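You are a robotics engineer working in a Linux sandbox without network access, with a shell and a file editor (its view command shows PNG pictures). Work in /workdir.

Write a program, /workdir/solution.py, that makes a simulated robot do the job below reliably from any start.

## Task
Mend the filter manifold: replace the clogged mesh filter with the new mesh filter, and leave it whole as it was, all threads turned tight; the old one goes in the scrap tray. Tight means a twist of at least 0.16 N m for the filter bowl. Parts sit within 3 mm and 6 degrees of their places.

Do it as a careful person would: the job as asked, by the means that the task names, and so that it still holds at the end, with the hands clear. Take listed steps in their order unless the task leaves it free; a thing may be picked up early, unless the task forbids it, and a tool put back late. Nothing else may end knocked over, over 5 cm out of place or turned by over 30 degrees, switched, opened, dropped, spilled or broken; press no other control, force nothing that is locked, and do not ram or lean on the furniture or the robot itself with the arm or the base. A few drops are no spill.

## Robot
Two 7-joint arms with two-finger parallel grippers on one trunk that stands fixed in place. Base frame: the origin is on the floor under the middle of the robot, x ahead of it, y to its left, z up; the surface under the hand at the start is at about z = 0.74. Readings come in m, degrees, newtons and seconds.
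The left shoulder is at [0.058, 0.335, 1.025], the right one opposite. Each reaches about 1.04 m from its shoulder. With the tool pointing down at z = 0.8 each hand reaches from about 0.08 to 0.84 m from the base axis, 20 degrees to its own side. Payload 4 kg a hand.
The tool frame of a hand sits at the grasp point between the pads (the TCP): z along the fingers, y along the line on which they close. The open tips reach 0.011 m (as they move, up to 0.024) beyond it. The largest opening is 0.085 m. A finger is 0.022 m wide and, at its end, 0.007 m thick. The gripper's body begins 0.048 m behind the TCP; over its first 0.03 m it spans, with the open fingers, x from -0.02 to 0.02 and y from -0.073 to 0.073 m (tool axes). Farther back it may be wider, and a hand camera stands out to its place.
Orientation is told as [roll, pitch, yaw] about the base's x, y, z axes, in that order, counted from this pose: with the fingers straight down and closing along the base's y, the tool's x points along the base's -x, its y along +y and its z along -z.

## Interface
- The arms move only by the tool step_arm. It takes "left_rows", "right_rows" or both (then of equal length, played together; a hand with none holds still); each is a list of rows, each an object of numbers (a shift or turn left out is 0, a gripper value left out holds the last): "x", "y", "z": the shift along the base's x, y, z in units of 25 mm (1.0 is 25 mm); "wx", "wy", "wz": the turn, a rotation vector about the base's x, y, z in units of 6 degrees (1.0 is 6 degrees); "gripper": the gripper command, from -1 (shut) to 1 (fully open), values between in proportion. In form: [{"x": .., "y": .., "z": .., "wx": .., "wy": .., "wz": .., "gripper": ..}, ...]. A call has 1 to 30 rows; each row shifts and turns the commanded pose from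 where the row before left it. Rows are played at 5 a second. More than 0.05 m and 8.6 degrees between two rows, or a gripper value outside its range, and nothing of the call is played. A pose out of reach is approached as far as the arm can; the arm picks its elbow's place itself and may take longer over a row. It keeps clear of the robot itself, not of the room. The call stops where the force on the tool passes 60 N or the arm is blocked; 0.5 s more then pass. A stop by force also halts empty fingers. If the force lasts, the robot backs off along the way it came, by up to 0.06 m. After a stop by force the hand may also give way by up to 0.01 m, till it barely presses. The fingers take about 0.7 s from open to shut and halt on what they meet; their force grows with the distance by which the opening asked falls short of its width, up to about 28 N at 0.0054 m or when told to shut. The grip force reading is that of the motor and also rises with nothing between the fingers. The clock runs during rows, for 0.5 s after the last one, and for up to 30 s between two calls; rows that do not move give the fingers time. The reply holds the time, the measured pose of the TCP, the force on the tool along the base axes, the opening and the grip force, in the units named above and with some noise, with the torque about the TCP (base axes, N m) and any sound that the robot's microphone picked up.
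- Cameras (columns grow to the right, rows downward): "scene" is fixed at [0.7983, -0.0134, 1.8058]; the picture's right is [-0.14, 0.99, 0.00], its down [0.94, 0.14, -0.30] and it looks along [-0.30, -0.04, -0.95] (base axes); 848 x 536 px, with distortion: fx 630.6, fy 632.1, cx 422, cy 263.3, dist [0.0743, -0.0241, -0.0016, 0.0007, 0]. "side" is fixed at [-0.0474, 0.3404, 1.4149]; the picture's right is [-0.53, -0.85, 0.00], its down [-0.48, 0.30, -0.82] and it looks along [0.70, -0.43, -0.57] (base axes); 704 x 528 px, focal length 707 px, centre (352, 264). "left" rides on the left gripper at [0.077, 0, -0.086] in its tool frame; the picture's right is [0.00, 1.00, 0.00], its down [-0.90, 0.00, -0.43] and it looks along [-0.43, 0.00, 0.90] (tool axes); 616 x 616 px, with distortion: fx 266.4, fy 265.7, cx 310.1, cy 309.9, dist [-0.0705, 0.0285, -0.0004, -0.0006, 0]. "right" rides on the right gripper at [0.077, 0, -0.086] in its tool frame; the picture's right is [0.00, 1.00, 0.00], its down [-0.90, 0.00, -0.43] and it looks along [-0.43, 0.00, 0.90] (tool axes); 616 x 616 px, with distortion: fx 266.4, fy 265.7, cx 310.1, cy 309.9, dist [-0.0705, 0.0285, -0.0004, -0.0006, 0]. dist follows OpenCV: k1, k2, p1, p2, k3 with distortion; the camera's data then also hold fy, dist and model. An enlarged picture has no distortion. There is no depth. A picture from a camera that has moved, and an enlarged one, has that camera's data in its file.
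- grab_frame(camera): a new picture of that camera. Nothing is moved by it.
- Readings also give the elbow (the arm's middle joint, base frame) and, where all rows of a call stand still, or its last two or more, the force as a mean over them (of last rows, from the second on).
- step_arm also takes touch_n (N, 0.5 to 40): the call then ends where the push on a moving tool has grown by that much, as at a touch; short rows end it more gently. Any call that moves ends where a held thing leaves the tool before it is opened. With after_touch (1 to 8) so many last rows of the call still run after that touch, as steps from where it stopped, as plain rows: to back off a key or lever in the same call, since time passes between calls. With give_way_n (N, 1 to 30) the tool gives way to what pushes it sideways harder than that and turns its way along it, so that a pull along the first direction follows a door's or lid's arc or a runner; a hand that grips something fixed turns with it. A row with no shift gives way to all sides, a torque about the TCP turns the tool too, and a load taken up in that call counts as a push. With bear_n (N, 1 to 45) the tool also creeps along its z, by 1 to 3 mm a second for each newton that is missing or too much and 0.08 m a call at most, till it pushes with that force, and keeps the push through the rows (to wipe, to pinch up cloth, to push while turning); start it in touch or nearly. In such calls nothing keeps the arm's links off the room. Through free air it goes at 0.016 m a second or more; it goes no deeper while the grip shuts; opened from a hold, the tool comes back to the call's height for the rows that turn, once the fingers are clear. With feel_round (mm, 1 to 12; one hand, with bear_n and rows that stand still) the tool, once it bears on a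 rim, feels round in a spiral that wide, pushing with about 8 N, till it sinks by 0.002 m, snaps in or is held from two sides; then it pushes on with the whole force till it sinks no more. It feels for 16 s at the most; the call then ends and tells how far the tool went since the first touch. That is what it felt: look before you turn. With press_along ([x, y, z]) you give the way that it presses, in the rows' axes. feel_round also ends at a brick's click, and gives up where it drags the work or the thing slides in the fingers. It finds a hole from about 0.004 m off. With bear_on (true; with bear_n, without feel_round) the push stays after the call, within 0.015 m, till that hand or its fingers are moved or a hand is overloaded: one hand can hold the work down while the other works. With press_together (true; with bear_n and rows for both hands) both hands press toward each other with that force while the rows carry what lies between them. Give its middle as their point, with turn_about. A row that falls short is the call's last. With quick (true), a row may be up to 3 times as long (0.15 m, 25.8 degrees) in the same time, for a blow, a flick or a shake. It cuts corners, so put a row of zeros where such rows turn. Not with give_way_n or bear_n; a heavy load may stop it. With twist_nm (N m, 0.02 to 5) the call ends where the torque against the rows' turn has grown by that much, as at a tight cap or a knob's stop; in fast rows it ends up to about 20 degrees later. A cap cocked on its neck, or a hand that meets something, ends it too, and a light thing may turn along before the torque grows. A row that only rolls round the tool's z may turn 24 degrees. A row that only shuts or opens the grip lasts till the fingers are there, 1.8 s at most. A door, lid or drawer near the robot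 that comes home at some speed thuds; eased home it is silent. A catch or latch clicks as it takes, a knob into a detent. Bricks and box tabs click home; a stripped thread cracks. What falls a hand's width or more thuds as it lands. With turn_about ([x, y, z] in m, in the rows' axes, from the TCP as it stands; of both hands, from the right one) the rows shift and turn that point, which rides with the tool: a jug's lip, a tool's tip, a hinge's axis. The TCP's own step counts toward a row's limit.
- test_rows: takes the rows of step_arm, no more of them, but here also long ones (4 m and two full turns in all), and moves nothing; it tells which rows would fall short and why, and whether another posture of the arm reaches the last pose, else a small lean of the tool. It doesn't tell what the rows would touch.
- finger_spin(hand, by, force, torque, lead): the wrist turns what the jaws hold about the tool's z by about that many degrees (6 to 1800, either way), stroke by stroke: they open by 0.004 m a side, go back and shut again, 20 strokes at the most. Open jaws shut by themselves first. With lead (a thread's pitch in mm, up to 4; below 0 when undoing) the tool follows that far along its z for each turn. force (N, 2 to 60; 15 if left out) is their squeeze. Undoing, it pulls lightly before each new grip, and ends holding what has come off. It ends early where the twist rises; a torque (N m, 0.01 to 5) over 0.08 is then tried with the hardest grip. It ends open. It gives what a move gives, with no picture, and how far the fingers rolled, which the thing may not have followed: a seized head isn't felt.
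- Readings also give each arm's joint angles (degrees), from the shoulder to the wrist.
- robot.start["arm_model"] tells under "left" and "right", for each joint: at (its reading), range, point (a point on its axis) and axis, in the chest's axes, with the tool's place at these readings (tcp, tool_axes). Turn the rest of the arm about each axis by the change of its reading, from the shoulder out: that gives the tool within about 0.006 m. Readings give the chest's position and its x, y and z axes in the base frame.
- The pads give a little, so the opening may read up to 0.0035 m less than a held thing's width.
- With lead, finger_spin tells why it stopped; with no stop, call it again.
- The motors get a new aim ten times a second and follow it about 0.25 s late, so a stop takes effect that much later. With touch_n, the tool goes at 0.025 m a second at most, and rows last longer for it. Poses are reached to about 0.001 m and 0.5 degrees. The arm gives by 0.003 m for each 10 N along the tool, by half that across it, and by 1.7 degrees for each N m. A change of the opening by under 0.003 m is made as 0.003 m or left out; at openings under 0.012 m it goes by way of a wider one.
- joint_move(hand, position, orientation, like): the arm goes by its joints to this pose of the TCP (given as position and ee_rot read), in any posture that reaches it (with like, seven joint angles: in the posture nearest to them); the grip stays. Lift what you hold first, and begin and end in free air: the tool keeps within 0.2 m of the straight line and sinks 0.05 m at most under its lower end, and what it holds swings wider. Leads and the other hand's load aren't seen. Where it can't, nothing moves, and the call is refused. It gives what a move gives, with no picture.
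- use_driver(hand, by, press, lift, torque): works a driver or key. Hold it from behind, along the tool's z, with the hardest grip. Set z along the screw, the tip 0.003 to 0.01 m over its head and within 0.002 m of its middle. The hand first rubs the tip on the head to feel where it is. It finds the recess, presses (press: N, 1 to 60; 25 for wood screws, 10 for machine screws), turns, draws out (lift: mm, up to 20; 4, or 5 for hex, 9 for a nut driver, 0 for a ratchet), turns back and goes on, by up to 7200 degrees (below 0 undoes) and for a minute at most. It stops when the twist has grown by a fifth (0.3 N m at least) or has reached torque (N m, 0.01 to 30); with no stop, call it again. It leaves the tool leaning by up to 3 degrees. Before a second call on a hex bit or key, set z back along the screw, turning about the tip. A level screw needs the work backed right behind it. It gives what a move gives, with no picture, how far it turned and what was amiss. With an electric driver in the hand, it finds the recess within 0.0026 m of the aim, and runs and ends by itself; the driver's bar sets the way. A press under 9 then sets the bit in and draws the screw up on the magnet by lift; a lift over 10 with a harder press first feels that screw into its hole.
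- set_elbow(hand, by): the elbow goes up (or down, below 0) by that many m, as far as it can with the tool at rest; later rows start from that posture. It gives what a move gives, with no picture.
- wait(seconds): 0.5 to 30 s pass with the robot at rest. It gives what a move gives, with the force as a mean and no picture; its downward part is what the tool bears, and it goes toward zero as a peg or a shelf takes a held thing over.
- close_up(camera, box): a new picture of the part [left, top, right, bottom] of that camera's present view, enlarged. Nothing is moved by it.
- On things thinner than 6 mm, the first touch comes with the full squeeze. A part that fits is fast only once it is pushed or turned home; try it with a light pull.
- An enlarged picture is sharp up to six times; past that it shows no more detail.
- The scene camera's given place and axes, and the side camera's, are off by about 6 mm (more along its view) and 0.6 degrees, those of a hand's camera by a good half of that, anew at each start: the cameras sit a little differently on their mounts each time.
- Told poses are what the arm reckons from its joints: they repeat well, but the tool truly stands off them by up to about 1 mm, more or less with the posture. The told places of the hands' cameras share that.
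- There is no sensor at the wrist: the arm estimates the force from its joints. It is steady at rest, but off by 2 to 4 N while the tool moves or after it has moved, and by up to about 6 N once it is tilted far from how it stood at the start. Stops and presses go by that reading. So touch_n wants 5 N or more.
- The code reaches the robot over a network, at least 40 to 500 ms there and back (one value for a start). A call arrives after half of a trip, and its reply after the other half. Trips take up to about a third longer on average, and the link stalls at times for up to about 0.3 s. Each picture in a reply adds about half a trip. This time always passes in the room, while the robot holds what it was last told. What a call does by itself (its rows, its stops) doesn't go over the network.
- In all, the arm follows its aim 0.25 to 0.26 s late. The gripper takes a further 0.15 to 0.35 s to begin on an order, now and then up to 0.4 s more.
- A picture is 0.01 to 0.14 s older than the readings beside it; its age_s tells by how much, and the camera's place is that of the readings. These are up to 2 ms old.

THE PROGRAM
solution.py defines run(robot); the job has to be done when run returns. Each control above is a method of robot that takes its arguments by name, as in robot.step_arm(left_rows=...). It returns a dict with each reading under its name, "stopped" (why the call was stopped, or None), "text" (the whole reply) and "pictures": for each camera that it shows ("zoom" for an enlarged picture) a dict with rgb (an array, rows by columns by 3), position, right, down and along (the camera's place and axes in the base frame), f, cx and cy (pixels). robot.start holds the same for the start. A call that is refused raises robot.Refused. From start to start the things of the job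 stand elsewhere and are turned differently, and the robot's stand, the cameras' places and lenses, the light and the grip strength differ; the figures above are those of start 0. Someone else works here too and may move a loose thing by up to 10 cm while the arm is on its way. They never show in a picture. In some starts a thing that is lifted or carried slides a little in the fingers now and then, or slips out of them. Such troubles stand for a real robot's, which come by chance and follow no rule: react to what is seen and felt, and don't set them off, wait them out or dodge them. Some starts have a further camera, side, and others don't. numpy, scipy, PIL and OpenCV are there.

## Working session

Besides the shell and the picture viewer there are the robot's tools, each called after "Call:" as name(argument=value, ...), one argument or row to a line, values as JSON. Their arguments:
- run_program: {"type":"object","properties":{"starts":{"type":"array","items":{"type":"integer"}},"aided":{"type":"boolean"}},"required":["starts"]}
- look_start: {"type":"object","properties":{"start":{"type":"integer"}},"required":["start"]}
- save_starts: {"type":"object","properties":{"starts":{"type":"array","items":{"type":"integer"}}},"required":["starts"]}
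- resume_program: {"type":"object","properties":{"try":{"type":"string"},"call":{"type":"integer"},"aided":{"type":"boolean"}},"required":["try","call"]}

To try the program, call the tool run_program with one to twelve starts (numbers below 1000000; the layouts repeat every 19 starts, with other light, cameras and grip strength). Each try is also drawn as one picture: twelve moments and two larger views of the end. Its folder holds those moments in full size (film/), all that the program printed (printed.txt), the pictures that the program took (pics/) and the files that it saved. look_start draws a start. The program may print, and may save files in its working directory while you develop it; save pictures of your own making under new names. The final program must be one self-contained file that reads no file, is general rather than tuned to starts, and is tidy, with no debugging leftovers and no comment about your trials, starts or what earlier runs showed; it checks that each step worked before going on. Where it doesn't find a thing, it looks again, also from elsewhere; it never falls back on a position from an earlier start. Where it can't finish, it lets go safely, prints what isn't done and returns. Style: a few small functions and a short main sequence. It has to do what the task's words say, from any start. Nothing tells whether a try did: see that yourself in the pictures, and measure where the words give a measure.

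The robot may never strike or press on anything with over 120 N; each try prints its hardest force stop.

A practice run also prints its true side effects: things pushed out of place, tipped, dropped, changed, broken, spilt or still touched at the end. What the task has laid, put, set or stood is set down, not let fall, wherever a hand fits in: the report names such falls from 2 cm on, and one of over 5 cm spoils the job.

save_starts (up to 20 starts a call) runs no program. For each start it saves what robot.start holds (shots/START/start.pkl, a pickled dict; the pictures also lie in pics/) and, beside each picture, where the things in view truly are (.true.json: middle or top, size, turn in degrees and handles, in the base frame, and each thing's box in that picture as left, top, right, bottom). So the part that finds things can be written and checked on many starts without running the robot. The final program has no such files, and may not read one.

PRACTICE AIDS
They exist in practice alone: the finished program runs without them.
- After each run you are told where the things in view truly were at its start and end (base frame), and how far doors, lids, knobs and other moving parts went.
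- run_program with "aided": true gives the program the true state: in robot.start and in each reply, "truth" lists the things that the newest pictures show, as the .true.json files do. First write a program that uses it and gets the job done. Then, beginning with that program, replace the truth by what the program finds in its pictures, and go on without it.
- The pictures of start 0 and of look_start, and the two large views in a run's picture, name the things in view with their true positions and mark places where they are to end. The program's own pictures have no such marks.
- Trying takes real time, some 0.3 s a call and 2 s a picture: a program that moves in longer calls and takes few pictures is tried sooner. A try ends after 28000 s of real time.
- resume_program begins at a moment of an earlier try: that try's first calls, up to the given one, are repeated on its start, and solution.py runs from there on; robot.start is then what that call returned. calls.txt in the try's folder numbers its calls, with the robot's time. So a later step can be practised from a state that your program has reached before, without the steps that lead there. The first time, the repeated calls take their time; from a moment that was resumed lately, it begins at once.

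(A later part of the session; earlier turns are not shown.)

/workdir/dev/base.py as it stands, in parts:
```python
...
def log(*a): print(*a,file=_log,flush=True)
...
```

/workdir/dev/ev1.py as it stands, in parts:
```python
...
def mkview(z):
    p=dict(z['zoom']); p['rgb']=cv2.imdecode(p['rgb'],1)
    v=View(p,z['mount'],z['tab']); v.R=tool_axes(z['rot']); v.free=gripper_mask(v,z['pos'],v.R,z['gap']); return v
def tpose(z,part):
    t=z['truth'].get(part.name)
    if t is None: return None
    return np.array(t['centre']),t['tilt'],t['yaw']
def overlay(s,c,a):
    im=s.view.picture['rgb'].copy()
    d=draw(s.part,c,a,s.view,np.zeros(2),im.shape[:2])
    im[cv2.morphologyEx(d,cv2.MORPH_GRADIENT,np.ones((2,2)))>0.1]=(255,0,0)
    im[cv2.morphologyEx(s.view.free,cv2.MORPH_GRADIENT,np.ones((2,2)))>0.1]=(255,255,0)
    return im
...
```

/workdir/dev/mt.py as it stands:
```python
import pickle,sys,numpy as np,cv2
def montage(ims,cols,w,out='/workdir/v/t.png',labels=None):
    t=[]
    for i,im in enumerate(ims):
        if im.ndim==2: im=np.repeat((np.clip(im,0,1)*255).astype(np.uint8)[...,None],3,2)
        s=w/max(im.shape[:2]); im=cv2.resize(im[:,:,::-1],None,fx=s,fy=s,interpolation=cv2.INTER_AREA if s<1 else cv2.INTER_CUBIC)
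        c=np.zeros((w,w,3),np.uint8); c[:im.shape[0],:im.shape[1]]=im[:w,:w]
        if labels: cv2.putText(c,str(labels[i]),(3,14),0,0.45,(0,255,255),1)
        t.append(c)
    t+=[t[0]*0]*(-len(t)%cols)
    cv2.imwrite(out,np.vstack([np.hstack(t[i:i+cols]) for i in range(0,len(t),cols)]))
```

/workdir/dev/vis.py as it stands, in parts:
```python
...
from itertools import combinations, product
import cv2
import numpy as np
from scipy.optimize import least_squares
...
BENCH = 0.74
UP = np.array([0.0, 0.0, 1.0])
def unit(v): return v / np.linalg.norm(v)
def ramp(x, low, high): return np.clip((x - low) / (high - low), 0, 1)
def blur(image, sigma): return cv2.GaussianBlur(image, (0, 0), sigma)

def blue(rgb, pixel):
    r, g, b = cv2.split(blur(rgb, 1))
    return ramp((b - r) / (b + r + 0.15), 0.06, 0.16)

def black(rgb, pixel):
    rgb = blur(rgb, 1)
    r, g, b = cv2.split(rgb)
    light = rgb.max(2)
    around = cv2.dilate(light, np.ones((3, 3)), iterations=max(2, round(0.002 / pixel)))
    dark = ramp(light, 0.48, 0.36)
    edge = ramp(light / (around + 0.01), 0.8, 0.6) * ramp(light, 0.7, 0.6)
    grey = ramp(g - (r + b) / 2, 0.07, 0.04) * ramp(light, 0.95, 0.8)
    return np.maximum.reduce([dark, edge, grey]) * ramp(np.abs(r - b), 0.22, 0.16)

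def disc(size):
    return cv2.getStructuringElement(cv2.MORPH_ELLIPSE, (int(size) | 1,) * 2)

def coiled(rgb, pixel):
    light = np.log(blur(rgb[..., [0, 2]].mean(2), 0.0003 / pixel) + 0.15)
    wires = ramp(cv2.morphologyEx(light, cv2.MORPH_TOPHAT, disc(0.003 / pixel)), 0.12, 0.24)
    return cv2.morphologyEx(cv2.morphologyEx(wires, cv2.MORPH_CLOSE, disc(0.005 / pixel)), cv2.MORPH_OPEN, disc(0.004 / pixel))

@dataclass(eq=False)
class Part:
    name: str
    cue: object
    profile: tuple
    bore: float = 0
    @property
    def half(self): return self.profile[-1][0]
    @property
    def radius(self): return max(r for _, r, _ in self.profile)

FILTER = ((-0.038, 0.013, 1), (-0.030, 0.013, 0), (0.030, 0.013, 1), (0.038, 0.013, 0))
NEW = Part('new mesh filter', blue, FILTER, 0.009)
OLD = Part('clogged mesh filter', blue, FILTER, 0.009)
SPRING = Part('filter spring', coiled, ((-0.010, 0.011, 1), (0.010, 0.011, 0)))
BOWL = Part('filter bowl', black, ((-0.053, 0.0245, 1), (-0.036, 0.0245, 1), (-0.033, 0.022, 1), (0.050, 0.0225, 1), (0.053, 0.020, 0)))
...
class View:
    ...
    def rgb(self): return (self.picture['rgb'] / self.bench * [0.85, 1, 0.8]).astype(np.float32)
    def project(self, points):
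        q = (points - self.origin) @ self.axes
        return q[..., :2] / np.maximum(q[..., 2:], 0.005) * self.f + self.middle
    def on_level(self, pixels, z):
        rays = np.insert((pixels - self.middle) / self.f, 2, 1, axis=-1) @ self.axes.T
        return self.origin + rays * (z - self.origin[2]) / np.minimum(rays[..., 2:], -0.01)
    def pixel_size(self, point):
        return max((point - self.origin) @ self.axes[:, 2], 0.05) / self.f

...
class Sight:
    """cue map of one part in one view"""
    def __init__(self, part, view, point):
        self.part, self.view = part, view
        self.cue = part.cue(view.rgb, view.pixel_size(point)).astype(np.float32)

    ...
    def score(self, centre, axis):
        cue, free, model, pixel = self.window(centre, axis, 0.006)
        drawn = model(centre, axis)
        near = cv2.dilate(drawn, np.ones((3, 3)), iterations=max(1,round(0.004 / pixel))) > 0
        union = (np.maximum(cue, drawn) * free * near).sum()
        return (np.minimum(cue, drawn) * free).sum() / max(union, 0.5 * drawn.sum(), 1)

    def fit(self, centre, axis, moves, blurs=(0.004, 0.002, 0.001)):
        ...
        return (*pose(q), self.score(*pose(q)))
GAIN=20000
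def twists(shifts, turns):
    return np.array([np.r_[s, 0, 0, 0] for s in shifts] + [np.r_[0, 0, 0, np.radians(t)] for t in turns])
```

View /workdir/v/t.png

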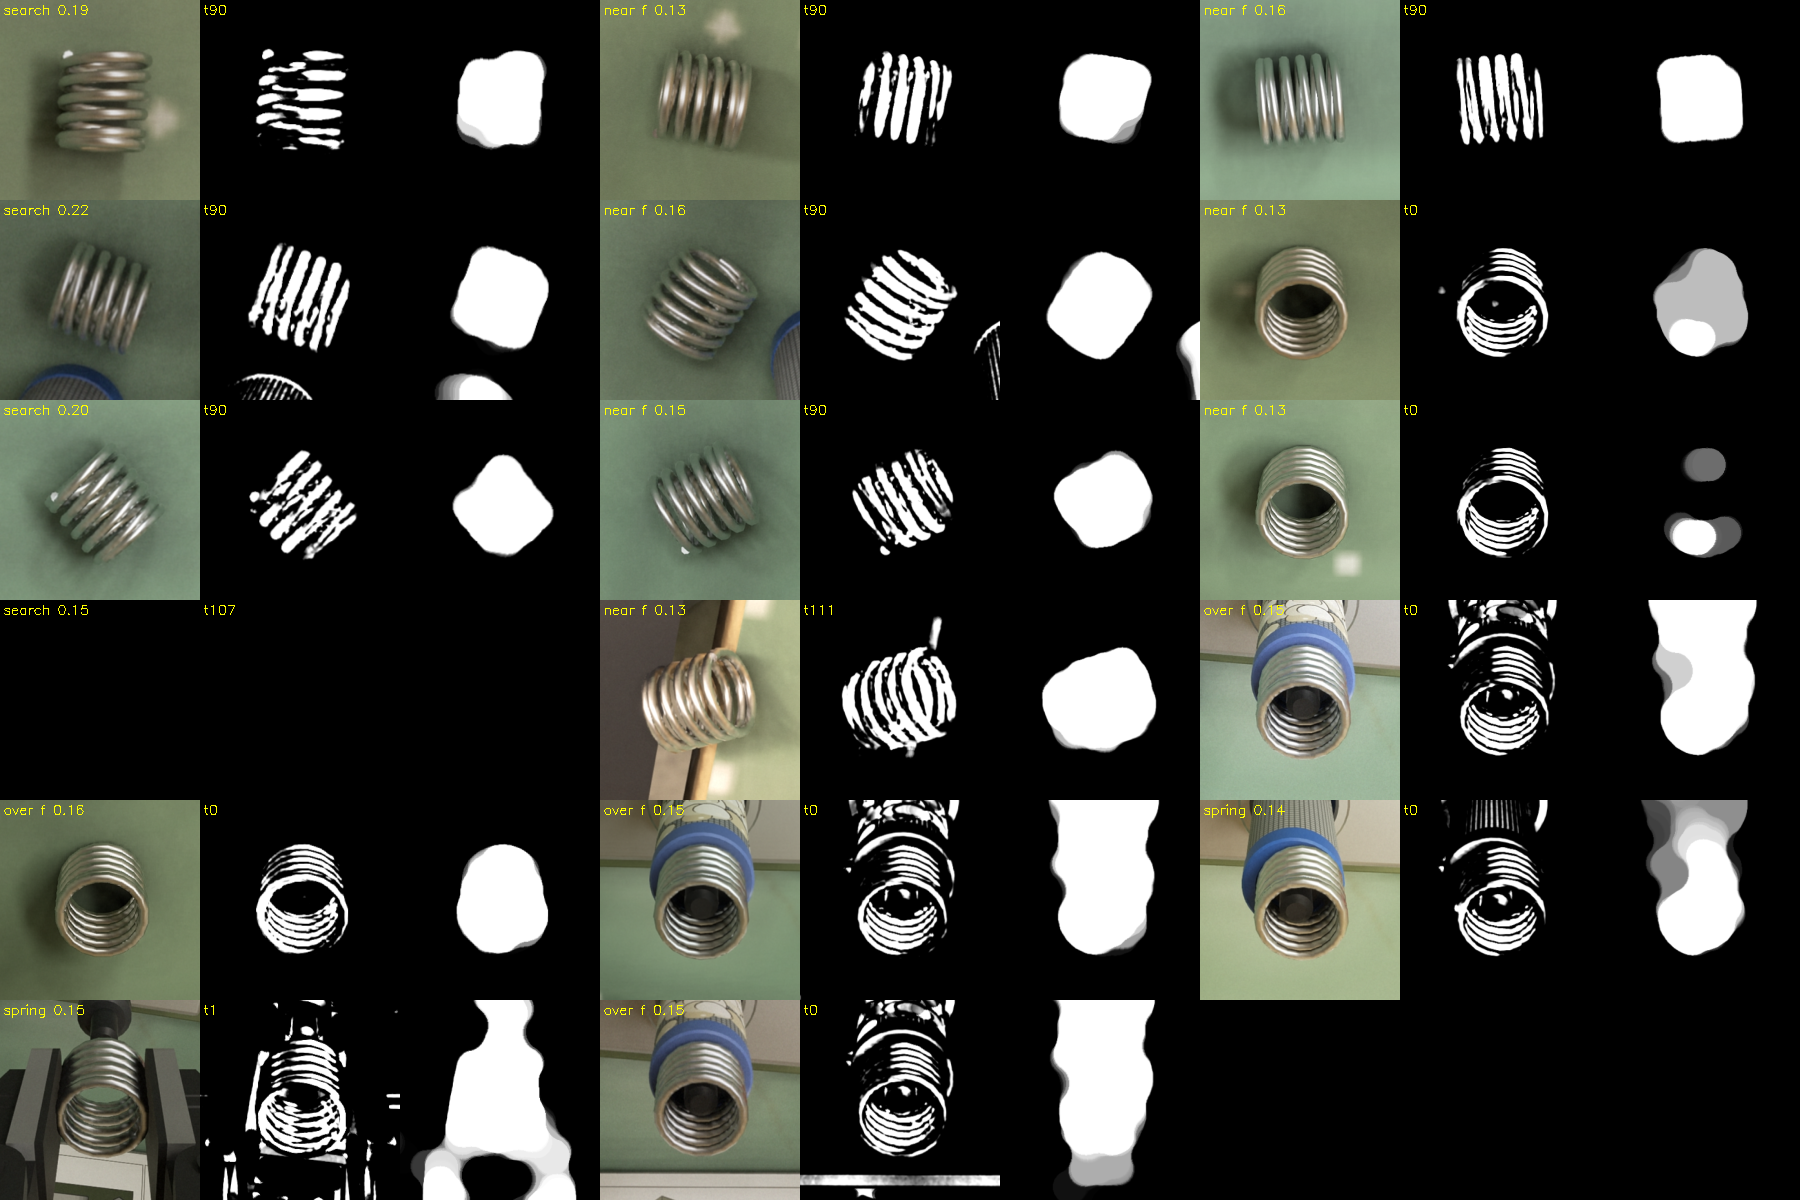

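```bash
cd /workdir && python3 - <<'E'
s=open('dev/vis.py').read()
a=s.index('def coiled'); b=s.index('@dataclass')
s=s[:a]+'''def coiled(rgb, pixel, free):
    light = np.log(blur(rgb[..., [0, 2]].mean(2), 0.00022 / pixel) + 0.15)
    wires = free * ramp(cv2.morphologyEx(light, cv2.MORPH_TOPHAT, disc(0.0032 / pixel)), 0.08, 0.16)
    coil = cv2.morphologyEx(cv2.morphologyEx(wires, cv2.MORPH_CLOSE, disc(0.005 / pixel)), cv2.MORPH_OPEN, disc(0.0015 / pixel))
    return cv2.dilate(coil, disc(0.001 / pixel))

'''+s[b:]
s=s.replace('def blue(rgb, pixel)','def blue(rgb, pixel, free)').replace('def black(rgb, pixel)','def black(rgb, pixel, free)').replace('view.pixel_size(point)).astype','view.pixel_size(point), view.free).astype')
s=s.replace("-0.030, 0.013","-0.0305, 0.013").replace("(0.030, 0.013","(0.0305, 0.013").replace("FILTER, 0.009","FILTER, 0.0085").replace("(0.010, 0.011, 0)))","(0.010, 0.011, 0)), 0.008)")
s=s.replace("GAIN=20000","""
    def wall(self, centre, axis):
        toward = self.view.origin - centre
        u = unit(toward - (toward @ axis) * axis)
        turn = np.linspace(-0.8, 0.8, 48)[:, None]
        points = centre + np.linspace(-0.9, 0.9, 48)[:, None, None] * self.part.half * axis + min(r for _,r,_ in self.part.profile[:-1]) * (np.cos(turn) * u + np.sin(turn) * np.cross(axis, u))
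        return cv2.remap(blur(self.view.rgb,1), self.view.project(points).astype(np.float32), None, cv2.INTER_LINEAR)

    def guesses(self):
        part=self.part
        small=cv2.resize(self.cue*self.view.free,None,fx=.25,fy=.25,interpolation=cv2.INTER_AREA)
        heat=blur(small,part.radius/self.pixel/4)
        rows,cols=np.nonzero((heat==cv2.dilate(heat,np.ones((7,7))))&(heat>0.1))
        reach=0.034 if part.cue is blue else 0
        for i in np.argsort(-heat[rows,cols])[:8]:
            px=4*np.array([cols[i],rows[i]])+1.5
            for h in (0,part.half):
                yield self.view.on_level(px,BENCH+part.half+h)-h*UP,UP
            for t in np.radians(np.arange(0,360,15)):
                axis=np.array([np.cos(t),np.sin(t),0])
                yield self.view.on_level(px,BENCH+part.radius)-reach*axis,axis
GAIN=20000""").replace("self.part, self.view = part, view","self.part, self.view, self.pixel = part, view, view.pixel_size(point)").replace("    @property\n    def rgb","    @cached_property\n    def rgb").replace("import cv2\n","from functools import cached_property\nimport cv2\n",1)
open('dev/vis.py','w').write(s)
E
cat > dev/ev4.py <<'E'
import sys; sys.path.insert(0,'dev')
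from ev1 import *
def feats(part,w):
    l=np.log(w.mean(2)+.1)
    if part is SPRING:
        a=np.abs(np.diff(l[:,8:-8].mean(1))).mean(); b=np.abs(np.diff(l.mean(0))).mean(); return np.round([a,b,np.abs(np.diff(l,axis=0)).mean()/np.abs(np.diff(l,axis=1)).mean()],3)
    if part is BOWL:
        f=lambda x:np.abs(np.diff(x.mean(0),2)).mean(); return np.round([f(l[-15:-2]),f(l[2:15])],3)
    return np.round(np.r_[np.median(w[8:-8].reshape(-1,3),0),blur(l,1.5)[8:-8].std()],2)
def detect(s):
    G=list(s.guesses()); sc=[s.score(c,a) for c,a in G]
    out=[]
    for i in np.argsort(sc)[::-1][:4]:
        c,a=G[i]
        mv=twists(np.diag([.03,.03,.0005]),[UP*15] if a[2]<.5 else [])
        out.append(s.fit(c,a,mv))
    return max(out,key=lambda o:o[2]) if out else None
if __name__=='__main__':
    part={'bowl':BOWL,'new':NEW,'old':OLD,'spring':SPRING}[sys.argv[1]]
    ims=[];lab=[]
    for z in Z:
        if z['tag'] not in ['near '+part.name,'search '+part.name]+sys.argv[2:]: continue
        tp=tpose(z,part)
        if tp is None: continue
        v=mkview(z); c=tp[0]; u=v.project(c)
        if u.min()<0 or u.max()>616 or (c[2]>.8): continue
        s=Sight(part,v,c); t=time.time(); o=detect(s)
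        if o is None: print(z['run'],'none'); continue
        c2,a2,sc=o; y=np.degrees(np.arctan2(a2[1],a2[0]))
        print(z['run'][4:],z['tag'][:4],np.round((c2-c)*1e3).astype(int),'tilt %d/%d'%(np.degrees(np.arccos(min(1,a2[2]))),tp[1]),'dyaw %d'%((y-tp[2])%360),'sc %.2f t %.1f'%(sc,time.time()-t),feats(part,s.wall(c2,a2)))
        if len(ims)<24: ims+=[overlay(s,c2,a2),s.cue]; lab+=[z['run'],'']
    montage(ims,8,220,labels=lab)
E
python3 dev/ev4.py bowl; cp v/t.png v/t2.png; python3 dev/ev4.py new "over new mesh filter"| sed -n '1~2p'; python3 dev/ev4.py old | sed -n '1~2p'; python3 dev/ev4.py spring "spring set"
```

```text
start10 sear [-4 50  1] tilt 90/91 dyaw 88 sc 0.62 t 0.6 [0.026 0.008]
start10 near [-1 -4  2] tilt 90/91 dyaw 99 sc 0.88 t 0.5 [0.013 0.246]
start10 near [1 0 1] tilt 90/91 dyaw 281 sc 0.91 t 0.5 [0.05  0.012]
start13 sear [-1 -1  1] tilt 90/91 dyaw 271 sc 0.91 t 0.5 [0.2  0.01]
start13 near [1 1 0] tilt 90/91 dyaw 271 sc 0.97 t 0.4 [0.349 0.01 ]
start14 sear [0 2 0] tilt 90/91 dyaw 87 sc 0.97 t 0.4 [0.299 0.011]
start14 near [0 0 0] tilt 90/91 dyaw 88 sc 0.91 t 0.4 [0.417 0.009]
start14 near [1 1 0] tilt 90/91 dyaw 88 sc 0.97 t 0.3 [0.152 0.009]
start16 sear [-8  5  2] tilt 90/91 dyaw 270 sc 0.90 t 0.6 [0.008 0.062]
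start16 near [-2 -2  2] tilt 90/91 dyaw 85 sc 0.88 t 0.5 [0.458 0.007]
start16 near [-1 -4  2] tilt 90/91 dyaw 263 sc 0.92 t 0.5 [0.004 0.234]
start18 sear [0 3 0] tilt 90/91 dyaw 269 sc 0.96 t 0.6 [0.078 0.006]
start18 near [0 0 0] tilt 90/91 dyaw 269 sc 0.96 t 0.3 [0.301 0.009]
start18 near [0 0 0] tilt 90/91 dyaw 269 sc 0.97 t 0.3 [0.064 0.006]
start19 sear [2 3 1] tilt 90/91 dyaw 263 sc 0.85 t 0.5 [0.029 0.008]
start19 near [ 0 -1  2] tilt 90/91 dyaw 270 sc 0.86 t 0.5 [0.293 0.008]
start7 sear [ 0 -2  1] tilt 90/91 dyaw 91 sc 0.83 t 0.6 [0.102 0.008]
start7 near [0 0 1] tilt 90/91 dyaw 89 sc 0.87 t 0.6 [0.237 0.01 ]
start7 near [0 0 0] tilt 90/91 dyaw 89 sc 0.88 t 0.5 [0.503 0.008]
start9 sear [-3 -5  1] tilt 90/91 dyaw 264 sc 0.86 t 0.7 [0.041 0.014]
start9 near [ 5 -1  1] tilt 90/91 dyaw 92 sc 0.87 t 0.3 [0.005 0.197]
start9 near [0 0 0] tilt 90/91 dyaw 271 sc 0.98 t 0.3 [0.322 0.008]
start0 over [0 1 0] tilt 0/0 dyaw 209 sc 0.92 t 0.3 [0.6  0.65 0.6  0.24]
start15 over [0 0 0] tilt 0/0 dyaw 49 sc 0.91 t 0.3 [0.69 0.74 0.67 0.18]
start3 over [1 1 0] tilt 0/0 dyaw 343 sc 0.92 t 0.5 [0.53 0.58 0.53 0.15]
start6 over [-1  2  0] tilt 0/0 dyaw 310 sc 0.92 t 0.4 [0.65 0.71 0.66 0.13]
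start10 over [1 0 0] tilt 0/0 dyaw 291 sc 0.91 t 0.4 [0.6  0.67 0.61 0.17]
start10 near [1 0 0] tilt 90/90 dyaw 89 sc 0.95 t 0.4 [0.84 0.89 0.85 0.16]
start13 over [0 1 0] tilt 0/0 dyaw 7 sc 0.92 t 0.4 [0.69 0.75 0.7  0.15]
start13 near [-20 -65   0] tilt 90/90 dyaw 91 sc 0.96 t 0.4 [0.58 0.7  0.55 1.  ]
start16 over [0 0 0] tilt 0/0 dyaw 55 sc 0.91 t 0.4 [0.6  0.65 0.61 0.18]
start16 near [-10 -68   0] tilt 90/90 dyaw 87 sc 0.89 t 0.5 [0.   0.   0.   0.92]
start17 over [-1  0  0] tilt 0/0 dyaw 297 sc 0.90 t 0.4 [0.59 0.64 0.6  0.14]
start18 sear [14 68  0] tilt 90/90 dyaw 270 sc 0.93 t 0.5 [0.   0.   0.   0.94]
start18 near [0 0 0] tilt 90/90 dyaw 89 sc 0.94 t 0.4 [0.88 0.94 0.91 0.1 ]
start7 over [0 1 0] tilt 0/0 dyaw 330 sc 0.92 t 0.4 [0.74 0.8  0.75 0.1 ]
start7 near [0 1 0] tilt 90/90 dyaw 90 sc 0.95 t 0.4 [0.89 0.94 0.91 0.12]
start9 over [0 1 0] tilt 0/0 dyaw 286 sc 0.89 t 0.5 [0.66 0.7  0.65 0.16]
start9 near [-31 -61   0] tilt 90/90 dyaw 269 sc 0.96 t 0.4 [0.55 0.55 0.39 0.97]
start10 sear [1 0 0] tilt 90/90 dyaw 89 sc 0.88 t 0.6 [1.34 1.41 1.3  0.1 ]
start10 near [ 0 -1  0] tilt 90/90 dyaw 269 sc 0.96 t 0.4 [1.3  1.34 1.2  0.13]
start13 near [-28   0  25] tilt 0/90 dyaw 157 sc 0.92 t 0.4 [0.65 0.71 0.65 0.16]
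start14 sear [0 1 0] tilt 90/90 dyaw 90 sc 0.95 t 0.4 [1.37 1.38 1.24 0.13]
start14 near [0 0 0] tilt 90/90 dyaw 90 sc 0.94 t 0.5 [1.48 1.49 1.35 0.11]
start16 near [0 0 0] tilt 90/90 dyaw 270 sc 0.96 t 0.4 [1.54 1.55 1.36 0.12]
start17 sear [ 9 68  0] tilt 90/90 dyaw 266 sc 0.94 t 0.4 [0.   0.   0.   1.02]
start17 near [-1 -1  0] tilt 90/90 dyaw 85 sc 0.94 t 0.4 [1.35 1.38 1.24 0.12]
start18 near [0 1 0] tilt 90/90 dyaw 270 sc 0.96 t 0.4 [1.27 1.32 1.18 0.15]
start19 sear [1 2 0] tilt 90/90 dyaw 269 sc 0.94 t 0.5 [1.35 1.36 1.21 0.11]
start19 near [1 1 0] tilt 90/90 dyaw 269 sc 0.95 t 0.4 [1.42 1.43 1.27 0.12]
start7 near [ 71 -11   0] tilt 90/90 dyaw 287 sc 0.65 t 0.6 [0.7  0.84 0.65 0.15]
start9 near [0 0 0] tilt 90/90 dyaw 269 sc 0.89 t 0.6 [1.11 1.26 1.26 0.08]
start0 spri [0 1 0] tilt 0/0 dyaw 118 sc 0.76 t 0.4 [0.073 0.013 2.934]
start12 spri [1 1 0] tilt 0/180 dyaw 111 sc 0.69 t 0.2 [0.018 0.02  0.7  ]
start15 spri [-1  0  0] tilt 0/0 dyaw 108 sc 0.83 t 0.2 [0.095 0.02  2.738]
start2 spri [0 0 0] tilt 0/0 dyaw 108 sc 0.70 t 0.3 [0.081 0.017 2.814]
start3 spri [0 0 0] tilt 0/0 dyaw 105 sc 0.74 t 0.3 [0.087 0.018 2.773]
start5 spri [0 0 0] tilt 0/0 dyaw 102 sc 0.70 t 0.3 [0.059 0.013 2.514]
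start6 spri [-1  2  0] tilt 0/0 dyaw 106 sc 0.75 t 0.3 [0.09  0.019 2.627]
start8 spri [-1  1  0] tilt 0/0 dyaw 100 sc 0.77 t 0.3 [0.08  0.02  2.398]
start13 sear [0 0 0] tilt 90/90 dyaw 273 sc 0.76 t 0.3 [0.134 0.015 4.891]
start13 near [0 0 0] tilt 90/90 dyaw 359 sc 0.85 t 0.3 [0.029 0.09  0.425]
start13 near [0 1 0] tilt 90/90 dyaw 93 sc 0.84 t 0.3 [0.193 0.021 5.016]
start16 sear [0 0 0] tilt 90/90 dyaw 86 sc 0.89 t 0.3 [0.169 0.011 5.475]
start16 near [0 0 0] tilt 90/90 dyaw 89 sc 0.90 t 0.3 [0.212 0.018 7.92 ]
start16 near [ 1 -1  0] tilt 90/90 dyaw 87 sc 0.88 t 0.2 [0.131 0.02  4.813]
start17 sear [0 0 0] tilt 90/90 dyaw 88 sc 0.92 t 0.2 [0.161 0.019 4.937]
start17 near [-1  1  0] tilt 90/90 dyaw 93 sc 0.90 t 0.4 [0.212 0.017 5.767]
start17 near [ 0 -1  0] tilt 90/90 dyaw 87 sc 0.88 t 0.4 [0.149 0.02  4.008]
start18 sear [0 0 0] tilt 0/0 dyaw 122 sc 0.91 t 0.3 [0.142 0.014 4.678]
start18 near [0 1 0] tilt 0/0 dyaw 122 sc 0.73 t 0.3 [0.077 0.014 2.934]
start18 near [1 0 0] tilt 0/0 dyaw 122 sc 0.78 t 0.2 [0.095 0.011 3.746]
start19 sear [2 0 0] tilt 90/90 dyaw 273 sc 0.83 t 0.3 [0.137 0.02  3.859]
start19 near [1 0 0] tilt 90/90 dyaw 92 sc 0.86 t 0.3 [0.165 0.023 4.143]
start19 near [2 0 0] tilt 90/90 dyaw 87 sc 0.84 t 0.4 [0.124 0.02  3.553]
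start7 sear [1 0 0] tilt 0/0 dyaw 81 sc 0.54 t 0.3 [0.004 0.011 0.367]
start7 near [0 1 0] tilt 0/0 dyaw 81 sc 0.73 t 0.3 [0.074 0.014 2.659]
start7 near [1 0 0] tilt 0/0 dyaw 81 sc 0.73 t 0.3 [0.079 0.01  3.322]
start9 near [0 1 1] tilt 90/109 dyaw 177 sc 0.82 t 0.3 [0.025 0.067 0.357]
start9 near [0 1 1] tilt 90/111 dyaw 100 sc 0.84 t 0.3 [0.061 0.014 2.389]
```

View /workdir/v/t2.png

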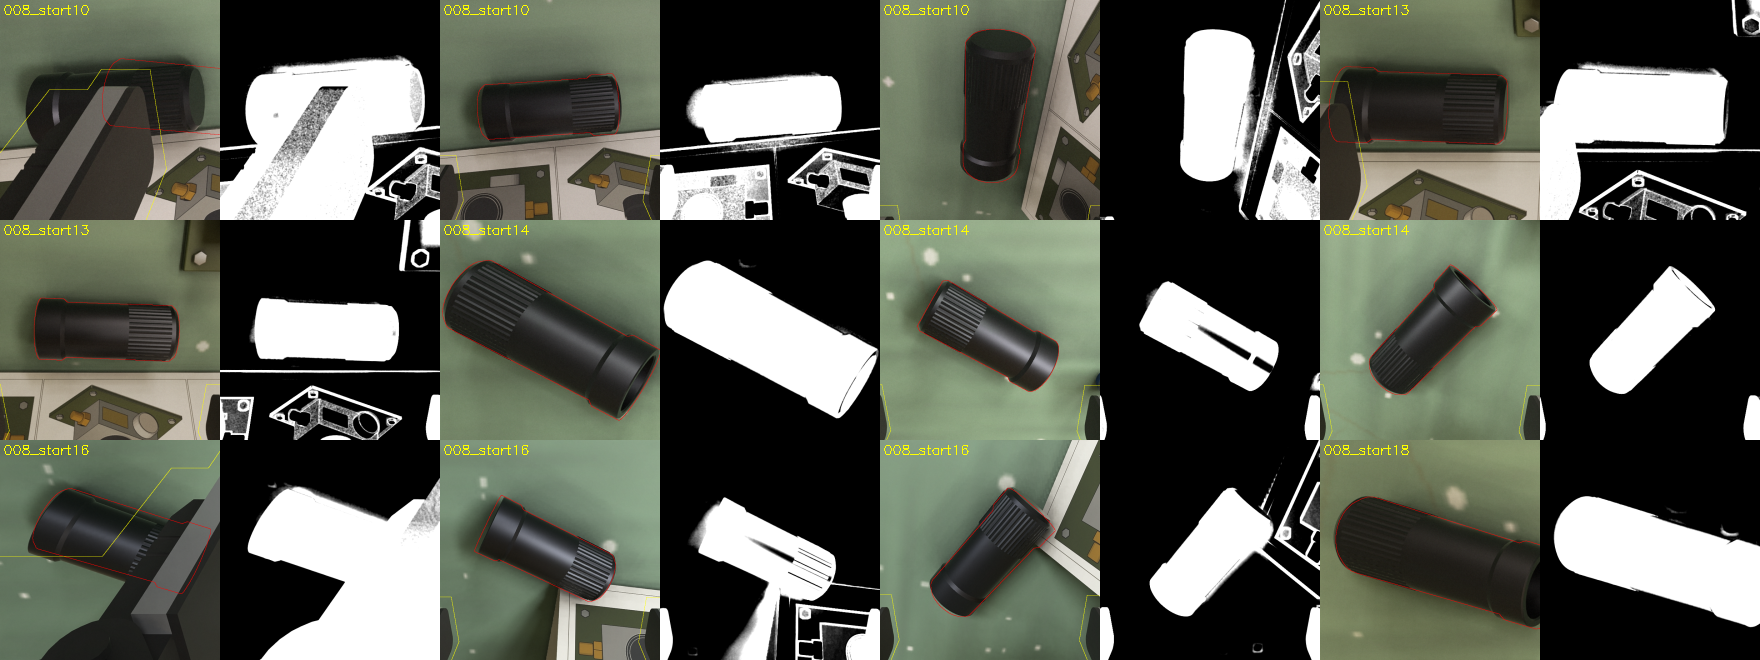

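```bash
cd /workdir && cat > dev/ev5.py <<'E'
import sys; sys.path.insert(0,'dev')
from ev1 import *
from ev4 import feats
W=pickle.load(open('dev/W.pkl','rb'))
ims=[]
k='007_start2'; P,tab,t,pr=W[k]; z=[z for z in Z if z['run']==k][0]; b=z['b']
def ortho(v,c,half,step,h):
    a=np.arange(-half,half,step); x,y=np.meshgrid(c[0]+a,c[1]+a,indexing='ij')
    return cv2.remap(v.picture['rgb'],v.project(np.dstack([x,y,x*0+h])).astype(np.float32),None,1)
for i,h in ((1,.746),(1,.77),(1,.788),(2,.77),(3,.77),(2,.788)):
    im=ortho(View(P[i],z['mount']),b,.1,.0004,h).copy()
    for g in range(0,500,50): im[g,::3]=255; im[::3,g]=255
    ims.append(im)
montage(ims,3,500)
import json,glob
for i in range(0,19,2):
  for f in glob.glob(f'shots/{i}/pics/*.true.json'):
    for x in json.load(open(f)):
        if 'leaf' in x['name']: print(i,{k:v for k,v in x.items() if k!='box'}); break
    else: continue
    break
for part,tags in ((NEW,('new over stem','over new mesh filter','new set')),(OLD,('old lifted','over clogged mesh filter'))):
  for tag in tags:
    F=[]
    for z in Z:
        if z['tag']==tag and tpose(z,part):
            v=mkview(z); s=Sight(part,v,tpose(z,part)[0]); w=s.wall(tpose(z,part)[0],UP)[12:-8]; m=np.median(w.reshape(-1,3),0); l=np.log(w.mean(2)+.1)
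            F.append([m[1],(m[0]-m[2])/m[1],np.abs(blur(l,1)-blur(l,3)).mean(),np.abs(np.diff(blur(l,1.2),axis=0)).mean()])
    print(tag,np.round(np.min(F,0),3),np.round(np.max(F,0),3))
E
python3 dev/ev5.py
```

```text
Traceback (most recent call last):
  File "/workdir/dev/ev5.py", line 19, in <module>
    if 'leaf' in x['name']: print(i,{k:v for k,v in x.items() if k!='box'}); break
                 ~^^^^^^^^
TypeError: string indices must be integers, not 'str'
```

View /workdir/v/t.png

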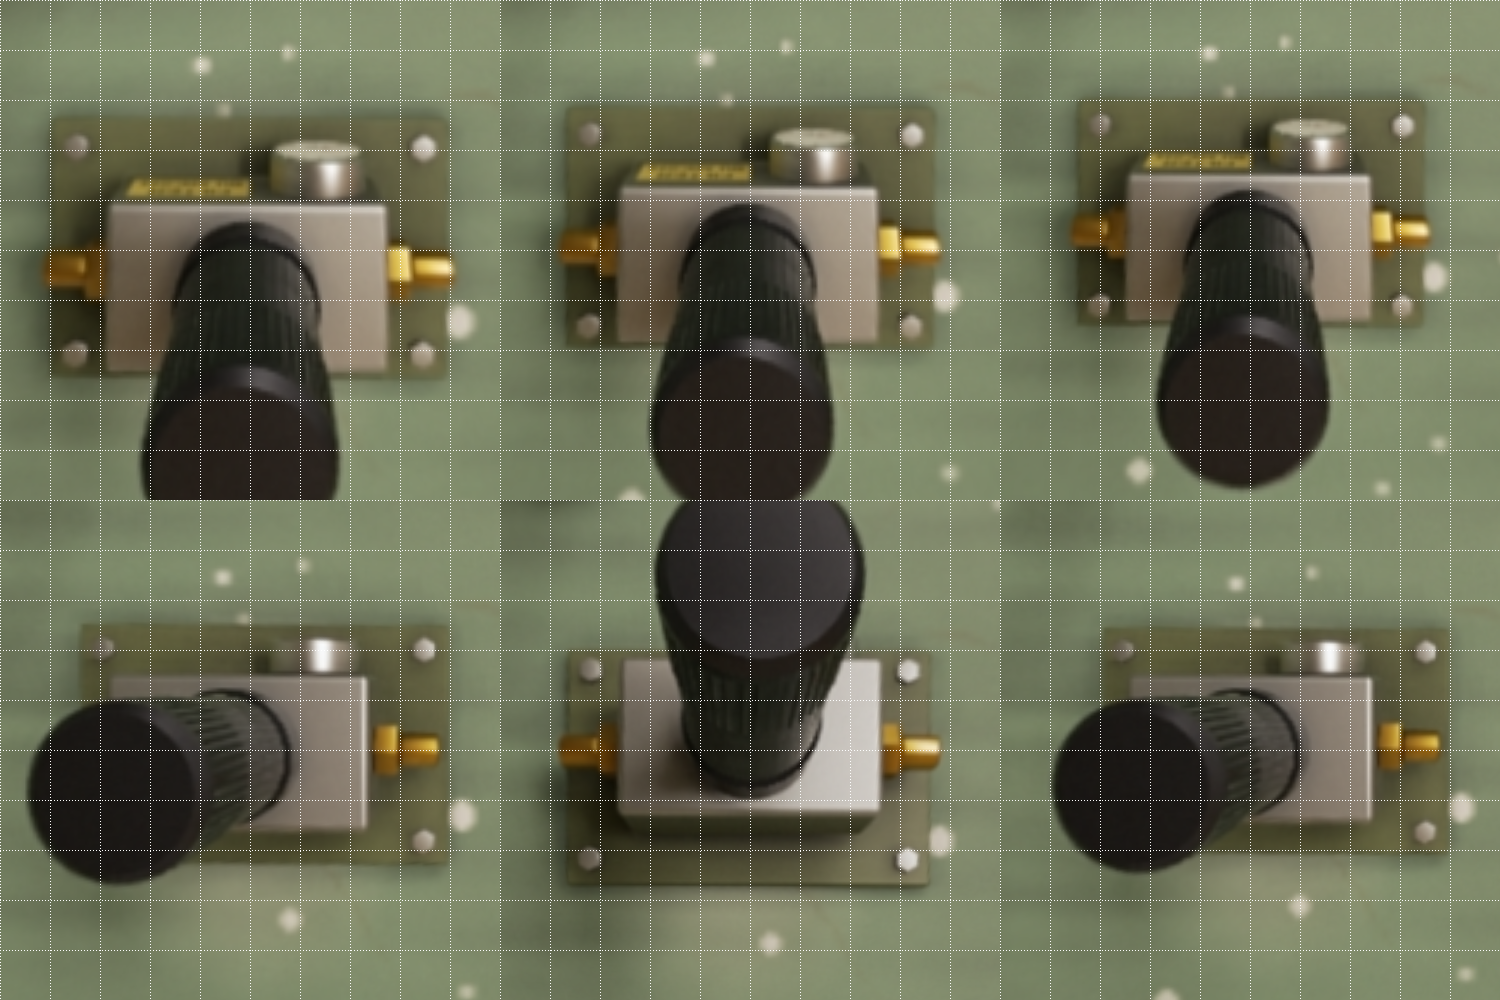

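```bash
cd /workdir && head -c 300 shots/0/pics/000_scene.true.json; echo; sed -i "s/for x in json.load(open(f)):/for x in (lambda j: j if isinstance(j,list) else j['things'])(json.load(open(f))):/" dev/ev5.py && python3 dev/ev5.py; python3 - <<'E'
import pickle
W=pickle.load(open('/workdir/dev/W.pkl','rb'))
for k,(P,tab,t,pr) in W.items():
    for x in t:
        if 'leaf' in x['name']: print(k,x)
E
```

```text
{"time_s": 0.0, "things": [{"name": "new mesh filter", "centre": [0.644, -0.089, 0.778], "size": [0.026, 0.026, 0.076], "yaw": 151.0, "tilt": 0, "foot_top_z": [0.74, 0.816], "box": [380, 344, 399, 367]}, {"name": "filter bowl", "centre": [0.575, -0.035, 0.841], "size": [0.049, 0.049, 0.106], "yaw": 
new over stem [ 0. nan  0.  0.] [0.862   nan 0.025 0.006]
over new mesh filter [ 0.597 -0.022  0.011  0.003] [0.963 0.023 0.021 0.02 ]
new set [0.      nan 0.012 0.003] [0.857   nan 0.032 0.018]
old lifted [1.131 0.074 0.074 0.047] [1.372 0.169 0.103 0.063]
over clogged mesh filter [1.094 0.05  0.057 0.035] [1.299 0.166 0.098 0.061]
008_start17 {'name': 'leaflet', 'centre': [0.79, -0.153, 0.873], 'size': [0.42, 0.193, 0.265], 'yaw': -85.0, 'tilt': 0, 'foot_top_z': [0.74, 1.005]}
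008_start9 {'name': 'leaflet', 'centre': [0.747, -0.08, 0.873], 'size': [0.42, 0.193, 0.265], 'yaw': -91.0, 'tilt': 0, 'foot_top_z': [0.74, 1.005]}/workdir/dev/ev5.py:28: RuntimeWarning: invalid value encountered in scalar divide
  F.append([m[1],(m[0]-m[2])/m[1],np.abs(blur(l,1)-blur(l,3)).mean(),np.abs(np.diff(blur(l,1.2),axis=0)).mean()])
```

```bash
cd /workdir && python3 - <<'E'
import pickle,numpy as np
for i in range(0,19):
    s=pickle.load(open(f'shots/{i}/start.pkl','rb'))
    print(i,np.round(s['left_position'],2),np.round(s['left_joint angles']).astype(int),np.round(s['right_position'],2),np.round(s['right_joint angles']).astype(int),np.round(s['chest position'],3)[::2],round(s['pictures']['right']['f']),s['pictures']['right']['rgb'].shape[0])
E
```

```text
0 [0.48 0.24 1.07] [-25  26 -57  81  22  84 148] [ 0.35 -0.15  1.16] [  8   5 -27  81   2  94 145] [-0.     1.025] 266 616
1 [0.4  0.23 1.14] [ -6   6 -25  84   2  91 161] [ 0.43 -0.17  1.15] [  0  14 -32  73   7  95 150] [0.    1.025] 266 616
2 [0.42 0.18 1.08] [-21  21 -62  85  19  85 138] [ 0.44 -0.14  1.12] [  4  17 -32  75   9  90 145] [0.    1.025] 266 616
3 [0.41 0.21 1.13] [ -3   9 -27  82   4  89 156] [ 0.35 -0.14  1.16] [ 23   5 -12  80   1  95 145] [0.    1.025] 266 616
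4 [0.36 0.12 1.16] [ 34   7  -2  78   0  94 144] [ 0.42 -0.18  1.11] [-19  18 -57  82  15  88 143] [-0.     1.025] 266 616
5 [0.44 0.14 1.14] [  5  18 -32  71  10  93 144] [ 0.47 -0.28  1.07] [-39  34 -82  84  34  91 139] [0.    1.025] 266 616
6 [0.43 0.17 1.09] [-18  22 -61  83  19  86 137] [ 0.4  -0.22  1.09] [-37  20 -75  89  19  86 142] [0.    1.025] 266 616
7 [0.45 0.07 1.08] [ 21  23 -20  72   8  86 141] [ 0.48 -0.26  1.06] [-35  34 -76  84  32  88 140] [0.    1.025] 266 616
8 [0.42 0.18 1.12] [-10  14 -43  80  10  90 148] [ 0.36 -0.1   1.15] [ 34   9  -3  78   0  93 143] [-0.     1.025] 266 616
9 [0.41 0.2  1.1 ] [-13  12 -41  86   8  85 152] [ 0.36 -0.11  1.16] [ 36   8  -1  76   0  96 144] [0.    1.025] 266 616
10 [0.45 0.11 1.11] [ 12  20 -26  72   9  90 143] [ 0.41 -0.21  1.09] [-22  13 -51  88  10  83 150] [0.    1.025] 266 616
11 [0.36 0.12 1.16] [ 24   7 -12  79   1  95 144] [ 0.39 -0.25  1.14] [128 -32  73  88  31 100 128] [-0.     1.025] 266 616
12 [0.45 0.31 1.11] [-38  17 -56  82  14  88 163] [ 0.37 -0.08  1.16] [ 39  11   0  73   0  95 141] [-0.     1.025] 266 616
13 [0.43 0.16 1.07] [ -1  17 -36  84  10  82 145] [ 0.41 -0.2   1.1 ] [-29  19 -68  86  18  86 142] [-0.     1.025] 266 616
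14 [0.42 0.19 1.15] [ -1  11 -28  76   5  94 154] [ 0.41 -0.2   1.16] [-14  12 -44  76   9  95 152] [0.    1.025] 266 616
15 [0.41 0.22 1.09] [-34  19 -71  89  18  85 142] [ 0.43 -0.16  1.12] [ -2  17 -37  76  10  90 146] [0.    1.025] 266 616
16 [0.43 0.17 1.07] [-10  18 -47  85  13  82 143] [ 0.36 -0.09  1.15] [ 36  10  -2  76   0  94 142] [-0.     1.025] 266 616
17 [0.44 0.14 1.11] [  4  17 -32  77   9  88 145] [ 0.42 -0.19  1.13] [-10  13 -40  80   8  90 150] [-0.     1.025] 266 616
18 [0.43 0.16 1.1 ] [ -3  17 -39  81  11  86 145] [ 0.43 -0.15  1.07] [ -4  19 -41  84  12  82 143] [0.    1.025] 266 616
```

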